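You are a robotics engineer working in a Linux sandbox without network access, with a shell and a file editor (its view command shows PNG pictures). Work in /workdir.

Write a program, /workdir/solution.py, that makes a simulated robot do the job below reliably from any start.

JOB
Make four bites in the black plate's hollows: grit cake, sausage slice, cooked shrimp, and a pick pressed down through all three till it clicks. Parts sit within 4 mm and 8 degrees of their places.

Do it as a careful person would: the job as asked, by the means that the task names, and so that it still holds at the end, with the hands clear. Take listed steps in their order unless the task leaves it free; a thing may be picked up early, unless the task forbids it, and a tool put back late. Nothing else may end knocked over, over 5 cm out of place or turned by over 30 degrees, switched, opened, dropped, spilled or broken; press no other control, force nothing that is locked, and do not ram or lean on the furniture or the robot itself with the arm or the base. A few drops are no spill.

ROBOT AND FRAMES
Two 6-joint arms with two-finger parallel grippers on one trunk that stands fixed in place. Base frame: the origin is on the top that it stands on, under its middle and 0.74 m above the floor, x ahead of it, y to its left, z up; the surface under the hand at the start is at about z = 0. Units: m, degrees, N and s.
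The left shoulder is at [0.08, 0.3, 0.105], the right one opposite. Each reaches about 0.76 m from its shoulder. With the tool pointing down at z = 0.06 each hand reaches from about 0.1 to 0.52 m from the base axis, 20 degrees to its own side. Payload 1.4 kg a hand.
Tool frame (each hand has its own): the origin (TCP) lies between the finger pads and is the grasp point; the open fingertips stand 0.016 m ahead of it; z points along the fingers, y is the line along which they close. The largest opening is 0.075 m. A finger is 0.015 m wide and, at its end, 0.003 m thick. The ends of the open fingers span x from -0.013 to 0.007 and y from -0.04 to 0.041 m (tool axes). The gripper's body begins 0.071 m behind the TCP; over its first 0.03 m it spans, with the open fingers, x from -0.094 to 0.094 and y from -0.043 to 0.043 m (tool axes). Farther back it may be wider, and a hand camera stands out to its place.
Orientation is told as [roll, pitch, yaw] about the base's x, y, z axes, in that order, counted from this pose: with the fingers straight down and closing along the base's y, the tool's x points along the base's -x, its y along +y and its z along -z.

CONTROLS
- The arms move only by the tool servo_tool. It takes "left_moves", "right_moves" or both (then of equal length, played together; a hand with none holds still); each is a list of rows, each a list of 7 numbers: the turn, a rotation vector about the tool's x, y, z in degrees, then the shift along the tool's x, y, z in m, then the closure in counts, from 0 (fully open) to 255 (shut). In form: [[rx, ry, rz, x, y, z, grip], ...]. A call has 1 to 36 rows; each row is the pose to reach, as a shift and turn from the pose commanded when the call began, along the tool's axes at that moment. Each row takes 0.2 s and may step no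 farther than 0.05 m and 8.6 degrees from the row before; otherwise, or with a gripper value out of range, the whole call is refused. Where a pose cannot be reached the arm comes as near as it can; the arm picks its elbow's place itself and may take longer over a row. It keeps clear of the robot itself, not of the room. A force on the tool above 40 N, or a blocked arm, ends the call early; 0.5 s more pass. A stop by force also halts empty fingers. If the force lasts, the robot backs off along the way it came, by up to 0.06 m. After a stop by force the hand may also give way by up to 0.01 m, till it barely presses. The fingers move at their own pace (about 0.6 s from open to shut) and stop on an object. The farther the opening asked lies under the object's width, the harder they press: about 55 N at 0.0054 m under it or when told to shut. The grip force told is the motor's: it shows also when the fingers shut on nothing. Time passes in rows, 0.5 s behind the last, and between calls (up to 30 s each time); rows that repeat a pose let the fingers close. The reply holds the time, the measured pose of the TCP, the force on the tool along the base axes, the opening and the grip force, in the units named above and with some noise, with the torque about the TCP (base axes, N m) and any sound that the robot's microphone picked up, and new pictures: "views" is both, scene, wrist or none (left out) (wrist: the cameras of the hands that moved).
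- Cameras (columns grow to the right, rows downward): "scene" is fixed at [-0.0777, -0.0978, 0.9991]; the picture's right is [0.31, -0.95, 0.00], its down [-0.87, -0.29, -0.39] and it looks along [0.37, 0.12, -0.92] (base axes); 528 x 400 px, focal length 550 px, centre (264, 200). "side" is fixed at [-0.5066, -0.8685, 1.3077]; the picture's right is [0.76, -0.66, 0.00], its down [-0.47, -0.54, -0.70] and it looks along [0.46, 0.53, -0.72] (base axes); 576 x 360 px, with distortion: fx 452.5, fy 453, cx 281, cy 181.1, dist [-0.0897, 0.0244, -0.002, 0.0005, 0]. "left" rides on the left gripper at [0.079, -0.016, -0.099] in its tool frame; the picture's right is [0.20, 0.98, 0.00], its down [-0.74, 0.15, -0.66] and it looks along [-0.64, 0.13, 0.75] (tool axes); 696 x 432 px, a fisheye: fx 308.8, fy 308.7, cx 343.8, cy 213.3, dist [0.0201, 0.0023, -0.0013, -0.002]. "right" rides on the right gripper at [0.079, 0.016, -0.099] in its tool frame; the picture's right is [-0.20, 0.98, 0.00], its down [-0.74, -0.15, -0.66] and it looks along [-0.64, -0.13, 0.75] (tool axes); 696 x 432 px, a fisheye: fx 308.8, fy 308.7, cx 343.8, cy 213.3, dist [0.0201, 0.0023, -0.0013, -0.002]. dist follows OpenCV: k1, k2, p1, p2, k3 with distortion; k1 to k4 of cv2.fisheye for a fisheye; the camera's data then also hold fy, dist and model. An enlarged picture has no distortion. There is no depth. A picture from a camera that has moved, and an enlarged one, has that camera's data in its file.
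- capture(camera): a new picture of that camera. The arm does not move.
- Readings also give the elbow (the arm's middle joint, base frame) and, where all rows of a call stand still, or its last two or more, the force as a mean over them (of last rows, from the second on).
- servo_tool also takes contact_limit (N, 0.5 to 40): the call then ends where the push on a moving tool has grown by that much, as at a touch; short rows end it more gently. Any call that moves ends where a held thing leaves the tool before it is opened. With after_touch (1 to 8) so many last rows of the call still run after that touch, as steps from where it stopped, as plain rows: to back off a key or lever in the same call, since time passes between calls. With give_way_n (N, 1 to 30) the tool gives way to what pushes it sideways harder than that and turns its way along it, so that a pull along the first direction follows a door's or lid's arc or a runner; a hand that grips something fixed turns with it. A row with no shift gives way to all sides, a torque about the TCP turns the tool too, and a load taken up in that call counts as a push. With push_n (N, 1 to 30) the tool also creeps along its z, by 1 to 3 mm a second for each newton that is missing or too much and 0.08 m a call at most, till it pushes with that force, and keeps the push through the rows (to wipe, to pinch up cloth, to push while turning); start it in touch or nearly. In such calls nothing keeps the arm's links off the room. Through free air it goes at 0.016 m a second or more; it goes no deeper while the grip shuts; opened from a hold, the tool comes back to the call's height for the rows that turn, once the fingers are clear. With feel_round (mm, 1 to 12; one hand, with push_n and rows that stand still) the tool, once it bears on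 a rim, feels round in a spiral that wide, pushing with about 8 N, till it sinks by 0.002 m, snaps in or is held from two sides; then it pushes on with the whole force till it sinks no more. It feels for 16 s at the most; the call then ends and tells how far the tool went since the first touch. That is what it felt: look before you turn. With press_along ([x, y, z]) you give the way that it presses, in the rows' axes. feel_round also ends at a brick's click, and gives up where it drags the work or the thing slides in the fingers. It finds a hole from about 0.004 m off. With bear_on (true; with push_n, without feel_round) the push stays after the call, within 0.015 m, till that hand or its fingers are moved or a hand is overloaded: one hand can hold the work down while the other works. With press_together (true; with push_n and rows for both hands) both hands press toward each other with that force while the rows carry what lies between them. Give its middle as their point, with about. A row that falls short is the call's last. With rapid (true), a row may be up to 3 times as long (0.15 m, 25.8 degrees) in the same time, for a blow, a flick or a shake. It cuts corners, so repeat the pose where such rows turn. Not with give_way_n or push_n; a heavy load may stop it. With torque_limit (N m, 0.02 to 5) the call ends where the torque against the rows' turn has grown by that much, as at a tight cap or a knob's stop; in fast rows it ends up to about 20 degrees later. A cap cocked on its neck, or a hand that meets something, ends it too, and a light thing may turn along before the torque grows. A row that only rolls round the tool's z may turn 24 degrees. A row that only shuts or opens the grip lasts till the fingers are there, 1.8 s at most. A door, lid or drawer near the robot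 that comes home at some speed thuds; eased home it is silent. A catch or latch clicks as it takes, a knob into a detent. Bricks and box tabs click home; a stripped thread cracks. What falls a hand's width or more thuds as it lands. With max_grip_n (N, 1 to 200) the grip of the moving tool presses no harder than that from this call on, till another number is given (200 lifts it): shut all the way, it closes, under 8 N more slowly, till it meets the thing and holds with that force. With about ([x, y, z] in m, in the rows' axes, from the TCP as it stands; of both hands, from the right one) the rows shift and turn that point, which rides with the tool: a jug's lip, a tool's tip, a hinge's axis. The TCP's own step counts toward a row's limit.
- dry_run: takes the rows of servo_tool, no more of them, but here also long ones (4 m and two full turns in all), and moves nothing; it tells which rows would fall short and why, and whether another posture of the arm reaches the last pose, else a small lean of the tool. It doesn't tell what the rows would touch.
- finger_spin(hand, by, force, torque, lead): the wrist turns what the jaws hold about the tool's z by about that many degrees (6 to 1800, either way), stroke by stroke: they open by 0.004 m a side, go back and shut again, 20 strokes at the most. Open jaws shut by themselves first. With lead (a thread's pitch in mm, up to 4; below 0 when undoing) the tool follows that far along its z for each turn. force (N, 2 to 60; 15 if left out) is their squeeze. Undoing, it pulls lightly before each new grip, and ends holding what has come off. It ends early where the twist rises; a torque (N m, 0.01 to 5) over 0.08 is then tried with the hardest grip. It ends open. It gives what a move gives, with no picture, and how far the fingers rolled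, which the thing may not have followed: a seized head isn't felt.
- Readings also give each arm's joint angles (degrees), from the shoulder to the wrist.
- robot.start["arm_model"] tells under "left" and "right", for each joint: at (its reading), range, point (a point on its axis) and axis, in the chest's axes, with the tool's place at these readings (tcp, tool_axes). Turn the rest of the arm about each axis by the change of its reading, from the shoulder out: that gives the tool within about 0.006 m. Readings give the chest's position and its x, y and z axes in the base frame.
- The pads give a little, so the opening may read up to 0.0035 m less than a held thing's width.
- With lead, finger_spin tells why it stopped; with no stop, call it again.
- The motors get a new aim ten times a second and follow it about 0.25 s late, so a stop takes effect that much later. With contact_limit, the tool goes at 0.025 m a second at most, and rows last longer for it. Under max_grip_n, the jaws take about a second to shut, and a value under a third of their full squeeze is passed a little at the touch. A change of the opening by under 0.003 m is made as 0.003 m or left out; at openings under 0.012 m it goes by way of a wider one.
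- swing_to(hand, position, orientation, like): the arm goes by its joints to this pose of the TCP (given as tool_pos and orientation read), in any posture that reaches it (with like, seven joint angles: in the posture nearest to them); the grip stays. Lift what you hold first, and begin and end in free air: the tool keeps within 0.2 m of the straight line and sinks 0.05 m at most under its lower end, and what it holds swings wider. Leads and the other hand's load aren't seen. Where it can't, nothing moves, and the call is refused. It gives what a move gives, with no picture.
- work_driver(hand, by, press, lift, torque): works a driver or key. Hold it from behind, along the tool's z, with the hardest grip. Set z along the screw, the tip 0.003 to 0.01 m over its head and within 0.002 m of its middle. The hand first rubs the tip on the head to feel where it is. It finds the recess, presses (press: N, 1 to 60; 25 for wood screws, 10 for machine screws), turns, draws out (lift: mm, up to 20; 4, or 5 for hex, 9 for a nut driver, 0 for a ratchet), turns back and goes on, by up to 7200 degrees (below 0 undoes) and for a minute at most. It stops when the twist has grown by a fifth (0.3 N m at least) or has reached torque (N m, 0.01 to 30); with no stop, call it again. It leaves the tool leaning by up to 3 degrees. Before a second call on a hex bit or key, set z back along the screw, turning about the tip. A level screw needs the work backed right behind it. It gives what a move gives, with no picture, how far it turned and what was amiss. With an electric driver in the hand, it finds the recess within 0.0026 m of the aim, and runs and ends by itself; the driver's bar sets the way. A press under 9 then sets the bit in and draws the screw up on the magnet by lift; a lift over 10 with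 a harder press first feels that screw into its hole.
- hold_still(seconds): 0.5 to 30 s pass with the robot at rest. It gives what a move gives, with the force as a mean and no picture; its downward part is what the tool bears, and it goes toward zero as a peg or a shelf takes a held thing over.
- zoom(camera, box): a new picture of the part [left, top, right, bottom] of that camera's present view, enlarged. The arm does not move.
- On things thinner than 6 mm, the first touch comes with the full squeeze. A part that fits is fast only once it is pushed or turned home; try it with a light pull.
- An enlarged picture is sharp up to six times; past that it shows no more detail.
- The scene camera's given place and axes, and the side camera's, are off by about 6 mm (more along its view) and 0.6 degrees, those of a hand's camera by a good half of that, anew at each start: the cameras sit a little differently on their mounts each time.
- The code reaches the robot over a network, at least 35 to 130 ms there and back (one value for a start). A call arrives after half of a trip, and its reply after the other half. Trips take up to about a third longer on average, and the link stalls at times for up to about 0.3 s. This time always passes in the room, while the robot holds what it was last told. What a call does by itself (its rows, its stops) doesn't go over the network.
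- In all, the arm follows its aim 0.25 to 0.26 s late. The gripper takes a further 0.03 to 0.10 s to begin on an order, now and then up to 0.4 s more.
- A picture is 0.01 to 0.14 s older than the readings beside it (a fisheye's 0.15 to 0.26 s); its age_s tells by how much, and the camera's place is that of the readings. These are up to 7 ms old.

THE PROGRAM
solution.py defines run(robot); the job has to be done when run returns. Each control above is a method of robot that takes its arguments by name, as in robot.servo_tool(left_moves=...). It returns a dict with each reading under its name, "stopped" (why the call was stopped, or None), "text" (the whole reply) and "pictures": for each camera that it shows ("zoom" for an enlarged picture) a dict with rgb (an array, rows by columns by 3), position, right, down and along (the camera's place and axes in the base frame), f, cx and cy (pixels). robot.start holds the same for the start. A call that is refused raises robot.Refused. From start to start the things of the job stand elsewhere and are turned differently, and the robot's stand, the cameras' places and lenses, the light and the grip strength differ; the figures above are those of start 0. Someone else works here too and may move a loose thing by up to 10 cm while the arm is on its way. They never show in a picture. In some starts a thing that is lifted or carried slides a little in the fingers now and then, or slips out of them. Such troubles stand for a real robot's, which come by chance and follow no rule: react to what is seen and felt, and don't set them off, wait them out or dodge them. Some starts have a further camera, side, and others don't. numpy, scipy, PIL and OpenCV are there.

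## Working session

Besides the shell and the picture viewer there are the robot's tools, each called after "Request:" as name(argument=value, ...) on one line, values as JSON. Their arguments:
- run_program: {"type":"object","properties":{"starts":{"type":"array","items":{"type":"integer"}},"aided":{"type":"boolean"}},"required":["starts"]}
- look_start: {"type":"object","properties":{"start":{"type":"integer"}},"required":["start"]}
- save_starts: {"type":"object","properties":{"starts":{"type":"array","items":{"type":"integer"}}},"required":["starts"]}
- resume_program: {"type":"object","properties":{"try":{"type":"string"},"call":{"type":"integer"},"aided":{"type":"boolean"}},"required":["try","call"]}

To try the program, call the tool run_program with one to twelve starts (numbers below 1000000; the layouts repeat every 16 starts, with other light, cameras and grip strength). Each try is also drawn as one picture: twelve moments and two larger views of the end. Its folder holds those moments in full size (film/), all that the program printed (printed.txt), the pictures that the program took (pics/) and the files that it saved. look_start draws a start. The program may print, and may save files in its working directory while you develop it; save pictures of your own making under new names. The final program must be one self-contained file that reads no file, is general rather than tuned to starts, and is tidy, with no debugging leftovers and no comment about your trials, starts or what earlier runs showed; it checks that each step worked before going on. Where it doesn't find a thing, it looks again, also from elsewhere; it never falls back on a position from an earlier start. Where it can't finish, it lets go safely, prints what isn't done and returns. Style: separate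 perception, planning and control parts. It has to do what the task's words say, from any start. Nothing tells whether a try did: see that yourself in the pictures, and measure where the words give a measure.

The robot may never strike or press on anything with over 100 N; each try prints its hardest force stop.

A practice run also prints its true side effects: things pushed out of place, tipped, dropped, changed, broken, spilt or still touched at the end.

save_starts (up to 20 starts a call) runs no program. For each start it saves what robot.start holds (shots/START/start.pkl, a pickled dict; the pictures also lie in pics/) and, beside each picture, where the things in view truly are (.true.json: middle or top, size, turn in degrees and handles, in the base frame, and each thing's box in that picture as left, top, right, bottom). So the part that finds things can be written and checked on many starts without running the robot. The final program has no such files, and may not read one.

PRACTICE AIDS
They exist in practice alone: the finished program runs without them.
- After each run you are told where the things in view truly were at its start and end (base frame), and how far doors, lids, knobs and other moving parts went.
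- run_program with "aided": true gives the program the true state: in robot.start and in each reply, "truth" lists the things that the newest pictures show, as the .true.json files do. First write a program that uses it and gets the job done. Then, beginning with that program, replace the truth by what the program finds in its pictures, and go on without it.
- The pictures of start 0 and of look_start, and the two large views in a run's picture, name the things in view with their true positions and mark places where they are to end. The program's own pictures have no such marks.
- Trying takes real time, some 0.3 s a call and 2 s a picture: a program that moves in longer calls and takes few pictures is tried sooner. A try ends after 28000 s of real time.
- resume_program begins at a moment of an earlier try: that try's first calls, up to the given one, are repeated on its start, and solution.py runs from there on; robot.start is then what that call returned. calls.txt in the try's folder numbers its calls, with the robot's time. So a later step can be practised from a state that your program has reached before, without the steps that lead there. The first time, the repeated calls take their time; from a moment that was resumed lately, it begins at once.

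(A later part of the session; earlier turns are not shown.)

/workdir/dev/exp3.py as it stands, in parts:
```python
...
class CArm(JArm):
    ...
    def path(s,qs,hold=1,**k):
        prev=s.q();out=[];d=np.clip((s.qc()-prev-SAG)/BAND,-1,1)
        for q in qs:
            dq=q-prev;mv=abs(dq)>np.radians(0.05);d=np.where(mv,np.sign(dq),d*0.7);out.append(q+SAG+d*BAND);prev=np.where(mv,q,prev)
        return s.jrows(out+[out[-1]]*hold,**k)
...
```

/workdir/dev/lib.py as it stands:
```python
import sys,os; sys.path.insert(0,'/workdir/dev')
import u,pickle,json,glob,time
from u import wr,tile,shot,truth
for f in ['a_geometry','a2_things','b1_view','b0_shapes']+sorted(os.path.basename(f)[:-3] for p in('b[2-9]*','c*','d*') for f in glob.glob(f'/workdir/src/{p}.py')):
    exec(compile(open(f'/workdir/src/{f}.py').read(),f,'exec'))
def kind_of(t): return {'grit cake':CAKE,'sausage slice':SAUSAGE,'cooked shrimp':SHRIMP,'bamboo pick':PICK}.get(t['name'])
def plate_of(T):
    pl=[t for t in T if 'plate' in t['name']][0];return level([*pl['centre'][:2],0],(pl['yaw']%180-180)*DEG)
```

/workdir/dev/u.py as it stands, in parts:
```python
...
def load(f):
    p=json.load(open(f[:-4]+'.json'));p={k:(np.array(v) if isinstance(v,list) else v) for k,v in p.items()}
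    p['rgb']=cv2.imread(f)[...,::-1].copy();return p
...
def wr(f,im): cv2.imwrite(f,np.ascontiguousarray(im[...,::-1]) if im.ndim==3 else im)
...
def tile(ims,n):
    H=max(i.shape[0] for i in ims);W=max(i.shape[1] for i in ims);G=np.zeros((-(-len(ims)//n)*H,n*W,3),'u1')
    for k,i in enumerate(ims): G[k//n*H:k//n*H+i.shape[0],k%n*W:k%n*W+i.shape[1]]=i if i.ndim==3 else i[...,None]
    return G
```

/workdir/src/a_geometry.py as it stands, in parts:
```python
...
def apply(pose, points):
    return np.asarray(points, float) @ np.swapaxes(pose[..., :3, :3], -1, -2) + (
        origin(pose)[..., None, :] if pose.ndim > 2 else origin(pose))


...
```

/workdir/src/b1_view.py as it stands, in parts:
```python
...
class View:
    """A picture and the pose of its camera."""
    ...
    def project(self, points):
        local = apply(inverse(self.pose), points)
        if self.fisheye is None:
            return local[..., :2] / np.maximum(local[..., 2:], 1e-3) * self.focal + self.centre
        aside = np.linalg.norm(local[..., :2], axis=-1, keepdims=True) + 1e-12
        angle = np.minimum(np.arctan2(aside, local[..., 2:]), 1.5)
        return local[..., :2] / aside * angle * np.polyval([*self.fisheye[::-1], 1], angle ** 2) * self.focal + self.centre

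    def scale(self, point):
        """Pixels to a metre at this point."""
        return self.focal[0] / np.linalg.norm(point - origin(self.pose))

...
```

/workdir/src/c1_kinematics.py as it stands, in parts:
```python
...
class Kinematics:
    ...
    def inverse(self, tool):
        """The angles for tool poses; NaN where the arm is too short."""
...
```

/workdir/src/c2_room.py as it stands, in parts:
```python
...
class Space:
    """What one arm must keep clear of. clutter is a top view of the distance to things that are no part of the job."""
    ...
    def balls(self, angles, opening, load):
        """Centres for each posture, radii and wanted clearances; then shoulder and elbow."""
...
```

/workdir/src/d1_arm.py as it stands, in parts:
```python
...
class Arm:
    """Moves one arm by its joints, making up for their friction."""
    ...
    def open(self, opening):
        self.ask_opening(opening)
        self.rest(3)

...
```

```bash
cd /workdir && cat > tmp/ov.py <<'E'
import sys; sys.path.insert(0,"/workdir/dev")
from lib import *
C=pickle.load(open('tmp/calibs.pkl','rb'));ims=[]
for s,k,cam,hi in((4,1,3,1),(4,1,2,1),(15,1,2,0),(2,2,2,0),(12,1,2,0),(12,0,3,0)):
    f=f'runs/018_start{s}/log.pkl';L=pickle.load(open(f,'rb'));m=L[1]['more'][k];pic=m[cam];h=('left','right')[hi]
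    class R: start=L[0]['start']
    K=Arm(R,h).kinematics;K.offsets,K.stand,_=C[f,h];v=View(pic)
    def proj(P):
        if 'dist' not in pic: return v.project(P)
        return cv2.projectPoints(apply(inverse(v.pose),P),np.zeros(3),np.zeros(3),np.array([[pic['f'],0,pic['cx']],[0,pic['fy'],pic['cy']],[0,0,1]]),np.array(pic['dist']))[0][:,0]
    ce,ra,_,_=Space(K,[]).balls(m[1][hi][None],0.075,());px=proj(ce[0]);c=px[:33].mean(0);Z=4;w=int(0.16*v.scale(ce[0,26]));Z=300/w
    M=np.array([[Z,0,300-Z*c[0]],[0,Z,300-Z*c[1]]]);im=cv2.warpAffine((255*(pic['rgb']/255)**.6).astype('u1'),M,(600,600),flags=cv2.INTER_CUBIC)
    for p,r,q in zip(px,ra,ce[0]): cv2.circle(im,np.int32(M@[*p,1]).tolist(),int(r*v.scale(q)*Z),(0,255,0),1)
    ims.append(im)
wr('tmp/a.png',tile(ims,3))
E
python3 tmp/ov.py
```

```text
(no output)
```

View /workdir/tmp/a.png

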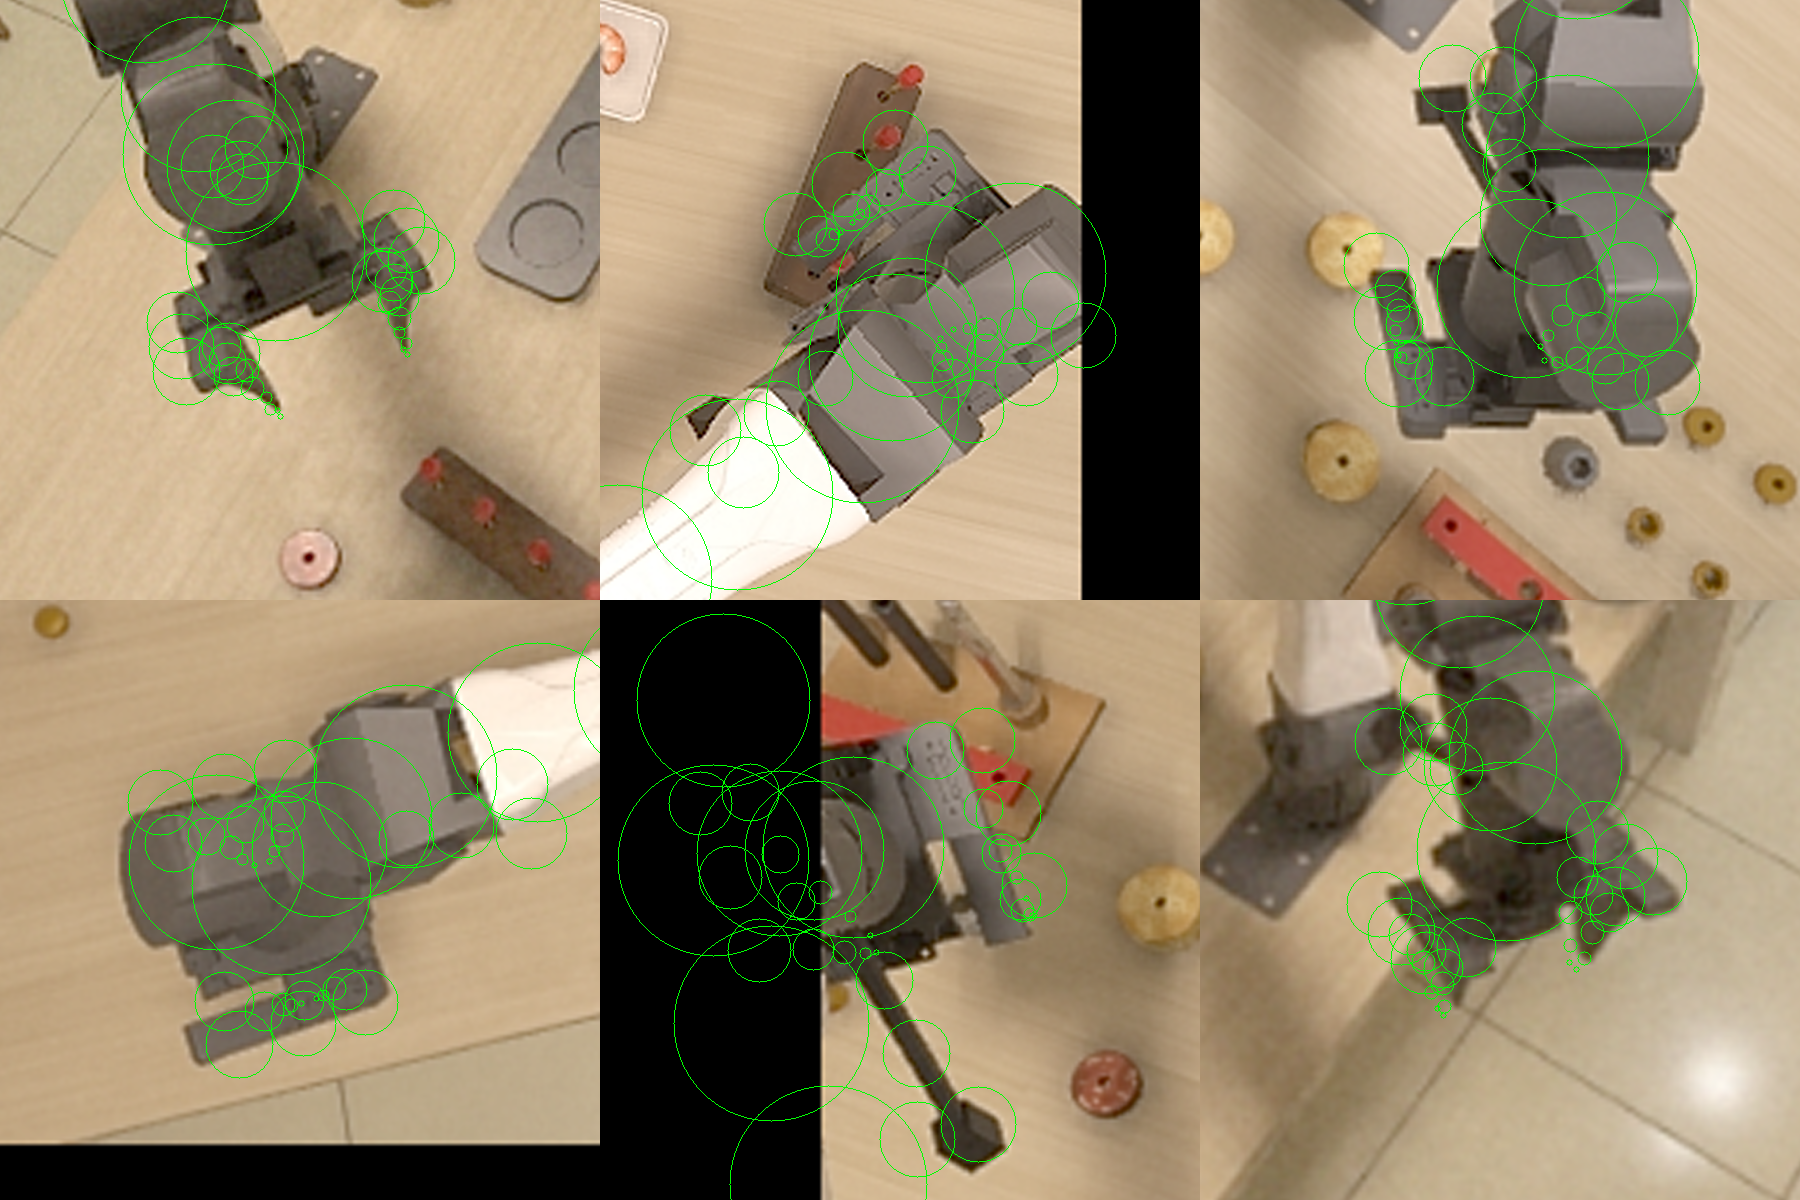

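```bash
cd /workdir; wc -l src/*; cat src/a_geometry.py src/a2_things.py
```

```text
   45 src/a2_things.py
  100 src/a_geometry.py
   97 src/b0_shapes.py
  130 src/b1_view.py
   74 src/b2_find.py
   64 src/b3_fit.py
   57 src/b4_calibrate.py
   97 src/c1_kinematics.py
  130 src/c2_room.py
   59 src/c3_world.py
  128 src/c4_moves.py
  147 src/d1_arm.py
 1128 total
"""Builds four shrimp and grit bites on the black plate.

The file has four parts: geometry (poses, sizes), perception (pictures to poses), planning (grasps
and routes) and control (the arms and the steps of the job). Lengths are in metres and angles in
radians. A pose is a 4 x 4 matrix; a part's pose lies in the middle of its underside.
"""
import copy
import itertools
from collections import namedtuple
from dataclasses import dataclass, field

import cv2
import numpy as np
from scipy.ndimage import gaussian_filter1d
from scipy.optimize import least_squares, linear_sum_assignment
from scipy.sparse.csgraph import dijkstra
from scipy.spatial.transform import Rotation

# ======================================================================================== geometry

DEG = np.pi / 180
UP = np.array([0.0, 0.0, 1.0])


def unit(vectors):
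    return vectors / (np.linalg.norm(vectors, axis=-1, keepdims=True) + 1e-12)


def turn(vector):
    """Rotation matrices for rotation vectors."""
    vector = np.array(vector, float)
    return Rotation.from_rotvec(vector.reshape(-1, 3)).as_matrix().reshape(vector.shape + (3,))


def turn_vector(matrix):
    """Rotation vectors for rotation matrices or poses."""
    matrix = np.array(matrix[..., :3, :3])
    return Rotation.from_matrix(matrix.reshape(-1, 3, 3)).as_rotvec().reshape(matrix.shape[:-1])


def frame(position=(0, 0, 0), axes=np.eye(3)):
    position, axes = np.asarray(position, float), np.asarray(axes, float)
    pose = np.zeros(np.broadcast_shapes(position.shape[:-1], axes.shape[:-2]) + (4, 4))
    pose[..., :3, :3], pose[..., :3, 3], pose[..., 3, 3] = axes, position, 1
    return pose


def level(position, yaw=0.0):
    """An upright pose."""
    return frame(position, turn(np.multiply.outer(yaw, UP)))


def inverse(pose):
    return np.linalg.inv(pose)


def origin(pose):
    return pose[..., :3, 3]


def heading(pose):
    return np.arctan2(pose[..., 1, 0] - pose[..., 0, 1], pose[..., 0, 0] + pose[..., 1, 1])


def tilt(pose):
    return np.arccos(np.clip(pose[..., 2, 2], -1, 1))


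def apply(pose, points):
    return np.asarray(points, float) @ np.swapaxes(pose[..., :3, :3], -1, -2) + (
        origin(pose)[..., None, :] if pose.ndim > 2 else origin(pose))


def shifted(pose, shift):
    return frame(origin(pose) + shift, pose[..., :3, :3])


def nudged(pose, step):
    """The pose shifted by step[:3] and turned about its origin by step[3:], both in base axes."""
    return frame(origin(pose) + step[..., :3], turn(step[..., 3:]) @ pose[..., :3, :3])


def difference(pose, other):
    """The step that nudges other to pose."""
    spin = turn_vector(pose[..., :3, :3] @ np.swapaxes(other[..., :3, :3], -1, -2))
    return np.concatenate([origin(pose) - origin(other), spin], -1)


def apart(pose, other):
    """Distance as seen from above."""
    return np.linalg.norm((origin(pose) - origin(other))[..., :2], axis=-1)


def wrap(angle):
    return (angle + np.pi) % (2 * np.pi) - np.pi


def ring(radius, height, count=48):
    angles = np.arange(count) * 2 * np.pi / count
    return np.column_stack([radius * np.cos(angles), radius * np.sin(angles), np.full(count, height)])


@dataclass(frozen=True)
class Kind:
    name: str
    radius: float
    height: float
    seat: float  # the height of its underside in a finished bite
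    width: float  # the grip's opening on it
    force: float  # of the grip, in N
    clearance: float  # of the fingertips over its underside
    lift: float  # how far it goes straight up and down
    lean: float  # of the hand, where there is a choice


CAKE = Kind("grit cake", 0.026, 0.020, 0.007, 0.048, 3.5, 0.0075, 0.045, 5 * DEG)
SAUSAGE = Kind("sausage slice", 0.021, 0.010, 0.027, 0.039, 3.0, 0.0025, 0.045, 5 * DEG)
SHRIMP = Kind("shrimp", 0.022, 0.015, 0.037, 0.039, 3.5, 0.002, 0.045, 5 * DEG)
PICK = Kind("pick", 0.007, 0.078, 0.011, 0.013, 40.0, 0.059, 0.056, 15 * DEG)
KINDS = (CAKE, SAUSAGE, SHRIMP, PICK)

# The recipe card's steps: which part goes into which hollows, counted from the left.
STEPS = [(CAKE, (0, 1, 2, 3)), *[(kind, hollows) for hollows in ((0,), (1, 2, 3)) for kind in KINDS[1:]]]
SHRIMP_TURN = 119 * DEG  # of its open side from the plate's x, as the card draws it

PLATE_SIZE = np.array([0.324, 0.092, 0.012])
PLATE_CORNER = 0.0203
HOLLOWS = np.array([[x, 0, 0] for x in (-0.117, -0.039, 0.039, 0.117)])  # the plate's x points to the robot's right
HOLLOW_RADIUS = 0.0295
HOLE_RADIUS = 0.0033
TRAY_FLOOR, TRAY_RADIUS = 0.004, 0.05  # the radius is that of the piece under one part
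HOLDER_FLOOR, HOLDER_TOP, HOLDER_RADIUS = 0.005, 0.03, 0.032
PICK_HEAD = 0.069  # its middle, from the tip
CARD_WIDTH, CARD_LENGTH, CARD_LEAN = 0.42, 0.297, 32 * DEG
WALL_BEHIND_CARD = 0.19

FULL_OPENING = 0.075
FINGERS_DOWN = np.diag([-1.0, 1.0, -1.0])


@dataclass(eq=False)
class Part:
    kind: Kind
    pose: np.ndarray
    score: float = 0.0
```

```bash
cd /workdir; cat src/b1_view.py src/b0_shapes.py
```

```text
# ====================================================================================== perception

def camera_pose(picture):
    axes = np.column_stack([picture["right"], picture["down"], picture["along"]])
    return frame(picture["position"], turn(turn_vector(axes)))


def blur(image, sigma):
    return cv2.GaussianBlur(image, (0, 0), sigma)


def ramp(values, low, high):
    return np.clip((values - low) / (high - low), 0, 1)


def sample(image, pixels, outside=np.nan):
    """The image's values at pixel positions of any shape."""
    columns, rows = np.nan_to_num(pixels, nan=-9).astype(np.float32).reshape(-1, pixels.shape[-2], 2).transpose(2, 0, 1)
    values = cv2.remap(image, columns, rows, cv2.INTER_LINEAR, borderValue=(outside,) * 4)
    return values.reshape(pixels.shape[:-1] + image.shape[2:])


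class View:
    """A picture and the pose of its camera."""

    def __init__(self, picture, pose=None, on_hand=False):
        self.rgb = picture["rgb"].astype(np.float32)
        self.pose = camera_pose(picture) if pose is None else pose
        self.focal = np.array([picture["f"], picture.get("fy", picture["f"])])
        self.centre = np.array([picture["cx"], picture["cy"]]) - 0.5
        self.fisheye = picture["dist"] if picture.get("model") == "fisheye" else None
        self.hidden = np.zeros(self.rgb.shape[:2], np.uint8)
        if self.fisheye is not None:
            self.hidden[:] = 1
            cv2.circle(self.hidden, np.int32(self.centre).tolist(), int(0.475 * self.rgb.shape[1]), 0, -1)
        if on_hand:
            self.hidden[int(self.centre[1] + 0.34 * self.focal[1]):] = 1
        self.colours = np.where(self.hidden[..., None], np.nan, hues(blur(self.rgb, 0.8)))

    def without(self, pieces, margin=3):
        """The same view with what these pieces cover left out."""
        view = copy.copy(self)
        view.hidden = self.hidden | self.covering(pieces, margin)
        view.colours = np.where(view.hidden[..., None], np.nan, self.colours)
        return view

    def project(self, points):
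        local = apply(inverse(self.pose), points)
        if self.fisheye is None:
            return local[..., :2] / np.maximum(local[..., 2:], 1e-3) * self.focal + self.centre
        aside = np.linalg.norm(local[..., :2], axis=-1, keepdims=True) + 1e-12
        angle = np.minimum(np.arctan2(aside, local[..., 2:]), 1.5)
        return local[..., :2] / aside * angle * np.polyval([*self.fisheye[::-1], 1], angle ** 2) * self.focal + self.centre

    def scale(self, point):
        """Pixels to a metre at this point."""
        return self.focal[0] / np.linalg.norm(point - origin(self.pose))

    def covering(self, pieces, margin=0):
        """A mask of convex pieces, each given by points."""
        mask = np.zeros_like(self.hidden)
        for piece in pieces:
            hull = cv2.convexHull(np.int32(self.project(piece).clip(-2000, 3000) * 8))
            cv2.fillConvexPoly(mask, hull, 1, shift=3)
        return cv2.dilate(mask, cv2.getStructuringElement(cv2.MORPH_ELLIPSE, (2 * margin + 1,) * 2))


def hues(rgb):
    """Redness, yellowness and lightness, on a scale that shadows only shift in lightness."""
    red, green, blue = np.log(np.maximum(rgb, 0) + 4).transpose(2, 0, 1)
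    return np.dstack([red - green, green - blue, np.log(rgb.mean(2).clip(0) + 4)])


class TopView:
    """A level plane of a view as seen from straight above, in colours that count from the table's."""

    STEP = 0.0015
    CORNER, SIZE = np.array([-0.2, -0.75]), (600, 1000)

    def __init__(self, view, height, table=None):
        self.view, self.height = view, height
        rows, columns = np.mgrid[:self.SIZE[1], :self.SIZE[0]]
        self.points = self.place(np.dstack([columns, rows]))
        pixels = view.project(self.points)
        steep = (origin(view.pose) - self.points)[..., 2] > 0.3 * np.linalg.norm(origin(view.pose) - self.points, axis=-1)
        self.seen = steep & (sample(view.hidden, pixels, 1) == 0)
        colours = hues(sample(blur(view.rgb, 0.5), pixels, 0))
        middle = self.seen & (abs(self.points[..., 0] - 0.25) < 0.25)
        self.table = np.median(colours[middle], axis=0) if table is None else table
        self.red, self.yellow, self.light = ((colours - self.table) * self.seen[..., None]).transpose(2, 0, 1)

    def place(self, cells):
        return np.concatenate([self.CORNER + self.STEP * cells, np.full(cells.shape[:-1] + (1,), self.height)], -1)

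    @classmethod
    def cells(cls, points):
        return (points[..., :2] - cls.CORNER) / cls.STEP

    def bare(self):
        """Where the table itself shows."""
        odd = (abs(self.red) > 0.12) | (abs(self.yellow) > 0.14) | (self.light < -1.1)
        return self.seen & (cv2.morphologyEx(np.uint8(odd), cv2.MORPH_OPEN, np.ones((5, 5))) == 0)

    def response(self, image, reach, inside, outside, yaw=0.0, shrink=1):
        """Everywhere, the image's mean over a pattern's inside less that over its outside; both test x and y."""
        step = self.STEP * shrink
        y, x = np.mgrid[-int(reach / step):int(reach / step) + 1, -int(reach / step):int(reach / step) + 1] * step
        x, y = x * np.cos(yaw) + y * np.sin(yaw), y * np.cos(yaw) - x * np.sin(yaw)
        kernel = inside(x, y) / inside(x, y).sum() - outside(x, y) / outside(x, y).sum()
        small = cv2.resize(image.astype(np.float32), None, fx=1 / shrink, fy=1 / shrink, interpolation=cv2.INTER_AREA)
        return cv2.resize(cv2.filter2D(small, -1, kernel, borderType=cv2.BORDER_CONSTANT), self.SIZE)

    def disc_response(self, image, inside, outside):
        """The same for two rings, each given by its inner and outer radius."""
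        def band(low, high):
            return lambda x, y: (np.hypot(x, y) >= low) & (np.hypot(x, y) <= high)
        return self.response(image, max(*inside, *outside), band(*inside), band(*outside))

    def peaks(self, scores, least, spacing, yaws=(0.0,)):
        """Poses and scores of the local maxima, best first; scores holds one layer for each yaw."""
        best = np.max(scores, axis=0) * self.seen
        found = []
        while best.max() > least and len(found) < 12:
            row, column = np.unravel_index(best.argmax(), best.shape)
            yaw = yaws[np.argmax([layer[row, column] for layer in scores])]
            found.append((level(self.points[row, column], yaw), float(best[row, column])))
            cv2.circle(best, (int(column), int(row)), int(spacing / self.STEP), 0, -1)
        return found


class Shape:
    """A thing as convex pieces, each given by points, and the rims of its dark holes.

    colour weighs redness, yellowness and lightness so that the thing stands out by about 1.
    """

    def __init__(self, pieces, colour, step, rims=(), above=-1.0):
        self.pieces, self.colour, self.step, self.rims, self.above = pieces, np.array(colour, float), step, rims, above

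    def edges(self, view, pose):
        """Points on its edges in its own frame, the outward normals in the picture and the colour inside."""
        eye = origin(inverse(pose) @ view.pose)
        ahead = np.vstack(self.pieces).mean(0) - eye
        aside = np.cross(ahead, np.eye(3)[abs(ahead).argmin()])
        axes = np.array([aside, np.cross(ahead, aside), ahead])

        def flat(points):
            local = (points - eye) @ unit(axes).T
            return local[:, :2] / local[:, 2:]

        hulls = [piece[cv2.convexHull(np.float32(flat(piece) * 1e3), returnPoints=False)[:, 0]] for piece in self.pieces]
        points, tangents = np.concatenate([self.walk(hull) for hull in hulls], axis=1)
        free, spots = points[:, 2] > self.above, flat(points)
        for hull in map(flat, hulls):
            sides, offsets = np.roll(hull, -1, 0) - hull, spots[:, None] - hull
            depth = (sides[:, 0] * offsets[..., 1] - sides[:, 1] * offsets[..., 0]) / np.linalg.norm(sides, axis=1)
            free &= depth.min(1) < 1e-5
        points, tangents = points[free], tangents[free]
        for rim, least, most in self.rims:
            outward = unit(rim - rim.mean(0))
            facing = np.sum(outward * unit(eye - rim), axis=1)
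            shown = (facing > least) & (facing < most)
            points, tangents = np.vstack([points, rim[shown]]), np.vstack([tangents, np.cross(outward[shown], UP)])
        along = view.project(apply(pose, points + 1e-4 * tangents)) - view.project(apply(pose, points))
        normals = unit(along[:, ::-1] * [1, -1])
        return points, normals, np.where(np.arange(len(points))[:, None] < free.sum(), self.colour, DARK)

    def walk(self, corners):
        """Evenly spaced points round a closed line, and its direction at each."""
        sides = np.roll(corners, -1, 0) - corners
        lengths = np.linalg.norm(sides, axis=1)
        marks = np.arange(self.step / 2, lengths.sum(), self.step)
        side = np.searchsorted(np.cumsum(lengths), marks)
        tangents = sides[side] / lengths[side, None]
        return corners[side] + (marks - np.cumsum(lengths)[side] + lengths[side])[:, None] * tangents, tangents

    def solid(self, pose):
        return [apply(pose, piece) for piece in self.pieces]


def lathe(profile, squash=1.0):
    """Points on a round body, from pairs of radius and height."""
    return np.vstack([ring(*pair) for pair in profile]) * [1, squash, 1]


def ball(x, y, z, radius):
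    return lathe([(radius * np.cos(angle), radius * np.sin(angle)) for angle in np.linspace(-70, 70, 8) * DEG])[::3] + [x, y, z]


def plate_body():
    half = PLATE_SIZE[:2] / 2 - PLATE_CORNER
    body = lathe([(PLATE_CORNER, 0), (PLATE_CORNER, 0.011), (PLATE_CORNER - 0.001, PLATE_SIZE[2])])
    return np.vstack([body + [x * half[0], y * half[1], 0] for x in (-1, 1) for y in (-1, 1)])


def fingers(opening):
    """Both fingers in the tool's frame."""
    finger = FINGER + [0, opening / 2, 0]
    return Shape([piece * [1, side, 1] for piece in (finger[:7], finger[4:]) for side in (-1, 1)], DARK, 0.001)


DARK = np.array([0, 0, -4.0])
FINGER = 1e-3 * np.array([
    [5.4, 0, 15.8], [5.6, 2.8, 16.6], [-5.1, 0, 15.9], [-17.8, 0, 1.8], [5.9, 7.7, -11.4], [5.5, 0.8, -10.9],
    [-29.5, 0.9, -10.4], [6.2, 22.3, -46.9], [3, 26.7, -53.2], [-52.8, 1.8, -46.8], [5.6, 3.7, -55.9], [-25.5, 29, -66]])
# A shrimp is a row of balls (x, y, z, radius) round its curl, which opens towards x, and a flat tail fan.
SHRIMP_BALLS = 1e-3 * np.array([
    [10.3, 10.0, 7.4, 7.3], [4.9, 13.0, 7.2, 8.2], [-1.0, 13.5, 7.0, 8.6], [-6.2, 11.8, 6.8, 8.9], [-10.4, 8.7, 6.6, 8.3],
    [-12.9, 4.3, 6.4, 7.7], [-13.8, -0.6, 6.1, 7.1], [-12.8, -5.6, 5.5, 6.4], [-9.9, -9.8, 5.0, 5.7], [-5.5, -12.8, 4.5, 5.0],
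    [-0.2, -13.9, 3.9, 4.2], [5.4, -12.7, 3.4, 3.4]])
SHRIMP_FAN = 1e-3 * np.array([[7.4, -17.9, 2.2], [9.2, -9.4, 2.1], [20.6, -9.3, 2.1], [21, -15.6, 2.7], [18.8, -19.9, 2.8], [13.6, -25, 2]])

CARD_SHAPE = Shape([np.array([[up * np.sin(CARD_LEAN), side * CARD_WIDTH / 2, up * np.cos(CARD_LEAN)]
                              for up in (0, CARD_LENGTH) for side in (-1, 1)])], (-2, -4, 1), 0.005)
PLATE_OUTLINE = Shape([plate_body()], (-3, -3, 0), 0.004)
PLATE_SHAPE = Shape([plate_body()], (-3, -3, 0), 0.003, [
    rim for hollow in HOLLOWS
    for rim in ((ring(0.0295, 0.012) + hollow, -0.15, 1), (ring(0.0279, 0.0107) + hollow, -1, -0.3))], 0.01)
SHAPES = {
    CAKE: Shape([lathe([(0.025, 0), (0.0262, 0.003), (0.0262, 0.017), (0.025, 0.020)])], (-1, 4, 0), 0.0015, [(ring(HOLE_RADIUS, CAKE.height), -1, 1)]),
    SAUSAGE: Shape([lathe([(0.021, 0.0088), (0.0205, 0.010)])], (3, 0, 0), 0.0015, [(ring(HOLE_RADIUS, SAUSAGE.height), -1, 1)]),
    SHRIMP: Shape([np.vstack([ball(*first), ball(*second)]) for first, second in zip(SHRIMP_BALLS, SHRIMP_BALLS[1:])]
                  + [SHRIMP_FAN], (3, 2, 0), 0.0015),
    PICK: Shape([lathe([(0.004, 0.060), (0.007, 0.064), (0.007, 0.074), (0.004, 0.078)])], (2, 0, 0), 0.001),
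}
```

```bash
cd /workdir; cat src/b2_find.py src/b3_fit.py src/b4_calibrate.py
```

```text
def rounded_box(x, y, half_length, half_width, corner):
    """Distance from a rectangle with rounded corners, negative inside."""
    return upright_distance(abs(x) - half_length + corner, abs(y) - half_width + corner) - corner


def find_plate(top):
    """The best match for the plate and its score."""
    grey = ramp(-top.yellow, 0.06, 0.15) * ramp(-top.light, -0.25, 0.0)

    def outline(x, y):
        return rounded_box(x, y, *PLATE_SIZE[:2] / 2, PLATE_CORNER)

    def between_hollows(x, y):
        return np.min([np.hypot(x - hollow[0], y) for hollow in HOLLOWS], axis=0) > HOLLOW_RADIUS

    yaws = np.arange(-180, 0, 3) * DEG
    scores = [top.response(grey * (1 + ramp(-top.light, 0.0, 0.3)) / 2, 0.19, lambda x, y: (outline(x, y) < 0) & between_hollows(x, y),
                           lambda x, y: abs(outline(x, y) - 0.008) < 0.008, yaw, 2) for yaw in yaws]
    pose, score = top.peaks(scores, -1, 0.1, yaws)[0]
    return shifted(pose, -top.height * UP), score


def find_card(top):
    """The middle of the recipe card's lower edge, with x towards the wall, and its score."""
    white = ramp(-top.yellow, 0.04, 0.11) * ramp(top.light, -0.35, -0.15)

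    def inside(x, y):
        return (x > 0) & (x < 0.13) & (abs(y) < CARD_WIDTH / 2) & ((x < 0.03) | (abs(y) < 0.04))

    def outside(x, y):
        return (x > -0.012) & (x < 0.03) & (abs(y) < CARD_WIDTH / 2 + 0.04) & ~inside(x, y)

    yaws = np.arange(-30, 31, 3) * DEG
    return top.peaks([top.response(white, 0.27, inside, outside, yaw, 2) for yaw in yaws], -1, 0.1, yaws)[0]


def shrimp_cover(x, y, grow=0.0):
    """Whether points of a shrimp's own frame lie under it."""
    discs = [*SHRIMP_BALLS, [*SHRIMP_FAN.mean(0), 0.0065]]
    return np.min([np.hypot(x - disc[0], y - disc[1]) - disc[3] for disc in discs], axis=0) < grow


def find_parts(view, table):
    """Everything that looks like a part, best first."""
    found = []

    def add(kind, top, foot, scores, least, yaws=(0.0,)):
        for pose, score in top.peaks(scores, least, 1.6 * kind.radius + 0.01, yaws):
            found.append(Part(kind, shifted(pose, (foot - top.height) * UP), score))

    for kind in (CAKE, SAUSAGE):
        top = TopView(view, kind.height, table)
        if kind is CAKE:
            looks = [ramp(top.yellow - top.red, 0.06, 0.18)]
        else:
            looks = [ramp(top.red, 0.12, 0.3), ramp(np.hypot(top.red, top.yellow), 0.06, 0.16) * (top.yellow < top.red + 0.02)]
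        disc = np.max([top.disc_response(look, kind.radius * np.array([0.3, 0.9]), kind.radius * np.array([1.15, 1.5]))
                       for look in looks], axis=0)
        hole = top.disc_response(top.light, (0.006, 0.011), (0, 0.0025))
        hole = cv2.dilate(ramp(hole, 0.05, 0.3), np.ones((5, 5)))
        add(kind, top, 0.0, [disc * (0.3 + 0.7 * hole)], 0.4)

    top = TopView(view, TRAY_FLOOR + 0.009, table)
    orange = ramp(top.red, 0.05, 0.25) * ramp(top.light, -0.9, -0.5)
    yaws = np.arange(0, 360, 12) * DEG
    add(SHRIMP, top, TRAY_FLOOR, [top.response(orange, 0.035, shrimp_cover, lambda x, y: ~shrimp_cover(x, y, 0.001) & shrimp_cover(x, y, 0.009), yaw)
                                  for yaw in yaws], 0.4, yaws)

    top = TopView(view, HOLDER_FLOOR + PICK_HEAD, table)
    head = top.disc_response(ramp(top.red, 0.45, 0.8), (0, 0.006), (0.013, 0.018))
    add(PICK, top, HOLDER_FLOOR, [head], 0.4)
    return sorted(found, key=lambda part: -part.score)


# A measured pose, how uncertain it is, and the share of the thing's edges that were met.
Fit = namedtuple("Fit", "pose covariance support")


def find_edges(view, pixels, normals, colours, reach):
    """How far out along each normal the thing's colour ends, and how plainly."""
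    smooth = np.clip(reach / 8, 1.0, 2.0)
    offsets = np.arange(-reach - 2.5 * smooth, reach + 2.5 * smooth, 0.5)
    spots = pixels[:, None] + offsets[:, None] * normals[:, None]
    profiles = np.sum(sample(view.colours, spots) * colours[:, None], -1)
    steps = -gaussian_filter1d(profiles, 2 * smooth, order=1, truncate=2.5) * 6 * smooth
    best = np.argmax(np.nan_to_num(steps) * np.clip(1 - (offsets / (reach + 1)) ** 2 / 2, 0, 1) * (abs(offsets) <= reach), axis=1)
    each = np.arange(len(best))
    sharp = np.linalg.norm(gaussian_filter1d(sample(view.rgb, spots), 1.6, axis=1, order=1, truncate=2.5), axis=-1)
    peak = np.argmax(np.nan_to_num(sharp) * (abs(offsets - offsets[best, None]) <= 1.5), axis=1).clip(1, len(offsets) - 2)
    before, top, after = (sharp[each, peak + index] for index in (-1, 0, 1))
    between = np.clip(0.25 * (after - before) / np.maximum(2 * top - before - after, 1e-6), -0.25, 0.25)
    return offsets[peak] + between, np.nan_to_num(steps[each, best] + 0 * between)


def search(view, shape, pose, reach, turns=(0.0,)):
    """The pose, shifted within its level plane and turned, at which the shape's edges match best; and the match."""
    step = max(reach / 16, 0.001)
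    marks = np.arange(-reach, reach + step / 2, step)
    shifts = np.array([(x, y, 0) for x in marks for y in marks if np.hypot(x, y) <= reach + step / 2])
    gap = max(0.7 * step * view.scale(origin(pose)), 2.0)
    best = -np.inf, pose
    for angle in turns:
        turned = nudged(pose, np.r_[0, 0, 0, angle * UP])
        points, normals, colours = (values[::2] for values in shape.edges(view, turned))
        pixels = view.project(apply(turned, points) + shifts[:, None])
        steps = np.sum((sample(view.colours, pixels - gap * normals) - sample(view.colours, pixels + gap * normals)) * colours, -1)
        matches = np.nansum(np.tanh(1.5 * steps), axis=1) / (np.isfinite(steps).sum(1) + 0.25 * len(points))
        if matches.max() > best[0]:
            best = matches.max(), shifted(turned, shifts[matches.argmax()])
    return best[1], best[0]


def refine(view, shape, pose, spread, reaches=(10, 6, 4, 3, 3), expected=None):
    """Fits the shape's edges to the picture's, keeping within about spread (shift, turn) of the expected pose."""
    expected = pose if expected is None else expected
    for reach in reaches:
        points, normals, colours = shape.edges(view, pose)
        pixels = view.project(apply(pose, points))
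        offsets, strengths = find_edges(view, pixels, normals, colours, reach)
        met = strengths > 0.25
        moved = view.project(apply(nudged(pose, 1e-5 * np.eye(6)), points))
        motion = np.sum((moved - pixels) * normals, -1).T[met] / 1e-5
        noise, step = max(reach / 4, 1.0), np.zeros(6)
        for scale in (4, 2, 1, 1, 1):
            trust = 1 / (1 + ((offsets[met] - motion @ step) / (scale * noise)) ** 2) / (2 * noise) ** 2
            information = motion.T @ (motion * trust[:, None])
            pull = motion.T @ (trust * offsets[met]) + difference(expected, pose) / spread ** 2
            step = np.linalg.solve(information + np.diag(1 / spread ** 2), pull)
        pose = nudged(pose, step)
    in_view = np.isfinite(sample(view.colours, pixels[:, None] + [[-5], [5]] * normals[:, None])).all((1, 2))
    support = np.sum(in_view[met] & (abs(offsets[met] - motion @ step) < 2.5)) / (in_view.sum() + 0.1 * len(points))
    return Fit(pose, np.linalg.inv(information + np.diag(1 / spread ** 2)), support)


def spread(sideways, upright, tilt_by, turn_by):
    return np.array([sideways, sideways, upright, tilt_by * DEG, tilt_by * DEG, turn_by * DEG])


# What is usual for an arm's errors and how far they stray: joint offsets, its foot's shift and tilt, its camera's turn.
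USUAL_ERRORS = np.r_[np.array([0, 0.1, 0.4, 0, 0, 0]) * DEG, 0, 0, -0.001, 0, -DEG, 0, np.zeros(3)]
ERROR_SPREAD = np.r_[np.array([0.4, 0.35, 0.35, 2.5, 1.5, 3]) * DEG, 0.012, 0.003, 0.002, 0.15 * DEG, 0.35 * DEG, 1e-4,
                     np.full(3, 0.3 * DEG)]

Snapshot = namedtuple("Snapshot", "picture angles opening")


def hand_view(snapshot, kinematics, mount):
    """A hand camera's picture from where it truly was taken, less the fingers."""
    tool = kinematics.tool(snapshot.angles)
    return View(snapshot.picture, tool @ mount, on_hand=True).without(fingers(snapshot.opening).solid(tool), 4)


def find_mount(snapshots, mount):
    """The camera's pose in the tool's frame, from the open fingers as they stand out in all the pictures."""
    brightest = np.percentile([snapshot.picture["rgb"] for snapshot in snapshots], 85, axis=0)
    view, shape = View({**snapshots[0].picture, "rgb": brightest}, mount, on_hand=True), fingers(snapshots[0].opening)
    fit = refine(view, shape, search(view, shape, np.eye(4), 0.012)[0], spread(0.004, 0.004, 0.3, 0.3),
                 (20, 12, 8, 6, 4, 3, 3), np.eye(4))
    return inverse(fit.pose) @ mount, fit.support


def calibrate(snapshots, kinematics, mount, plate, leeway):
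    """Sets the arm's errors so that all its views agree on the plate, which lies within leeway of the given pose.

    Returns the camera's mount, the plate's pose and each view's misfit.
    """
    angles = np.array([snapshot.angles for snapshot in snapshots])
    usual, spreads = np.r_[USUAL_ERRORS, 0, 0, 0], np.r_[ERROR_SPREAD, leeway, leeway, leeway / 0.2]

    def model(errors):
        kinematics.set_errors(errors[:6], errors[6:12])
        return nudged(np.eye(4), np.r_[0, 0, 0, errors[12:15]]) @ mount, nudged(plate, np.r_[errors[15:17], 0, 0, 0, errors[17]])

    def misfits(errors):
        camera, pose = model(errors)
        return np.einsum("nij,nj->ni", weights, difference(kinematics.tool(angles) @ camera @ sightings, pose))

    errors = usual
    for slack in (6, 2, 1):
        camera, pose = model(errors)
        views = [hand_view(snapshot, kinematics, camera) for snapshot in snapshots]
        if slack > 2:
            fits = [refine(view, PLATE_OUTLINE, search(view, PLATE_OUTLINE, pose, 0.05, np.arange(-6, 7, 3) * DEG)[0],
                           spread(0.02, 0.02, 3, 3), (40, 30, 20, 12, 8), pose) for view in views]
        else:
            fits = [refine(view, PLATE_SHAPE, pose, spread(0.004, 0.004, 1, 1), (8 * slack, 8, 5, 3, 3)) for view in views]
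        sightings = np.array([inverse(view.pose) @ fit.pose for view, fit in zip(views, fits)])
        scatter = np.diag((slack * spread(0.0004, 0.0004, 0.12, 0.1)) ** 2)
        weights = np.array([np.linalg.cholesky(np.linalg.inv(fit.covariance + scatter)).T for fit in fits])
        errors = least_squares(lambda errors: np.r_[misfits(errors).ravel(), (errors - usual) / spreads], errors,
                               x_scale=spreads, loss="soft_l1", f_scale=2).x
    misfit = np.linalg.norm(misfits(errors), axis=1)
    return *model(errors), np.where([fit.support > 0.5 for fit in fits], misfit, np.inf)
```

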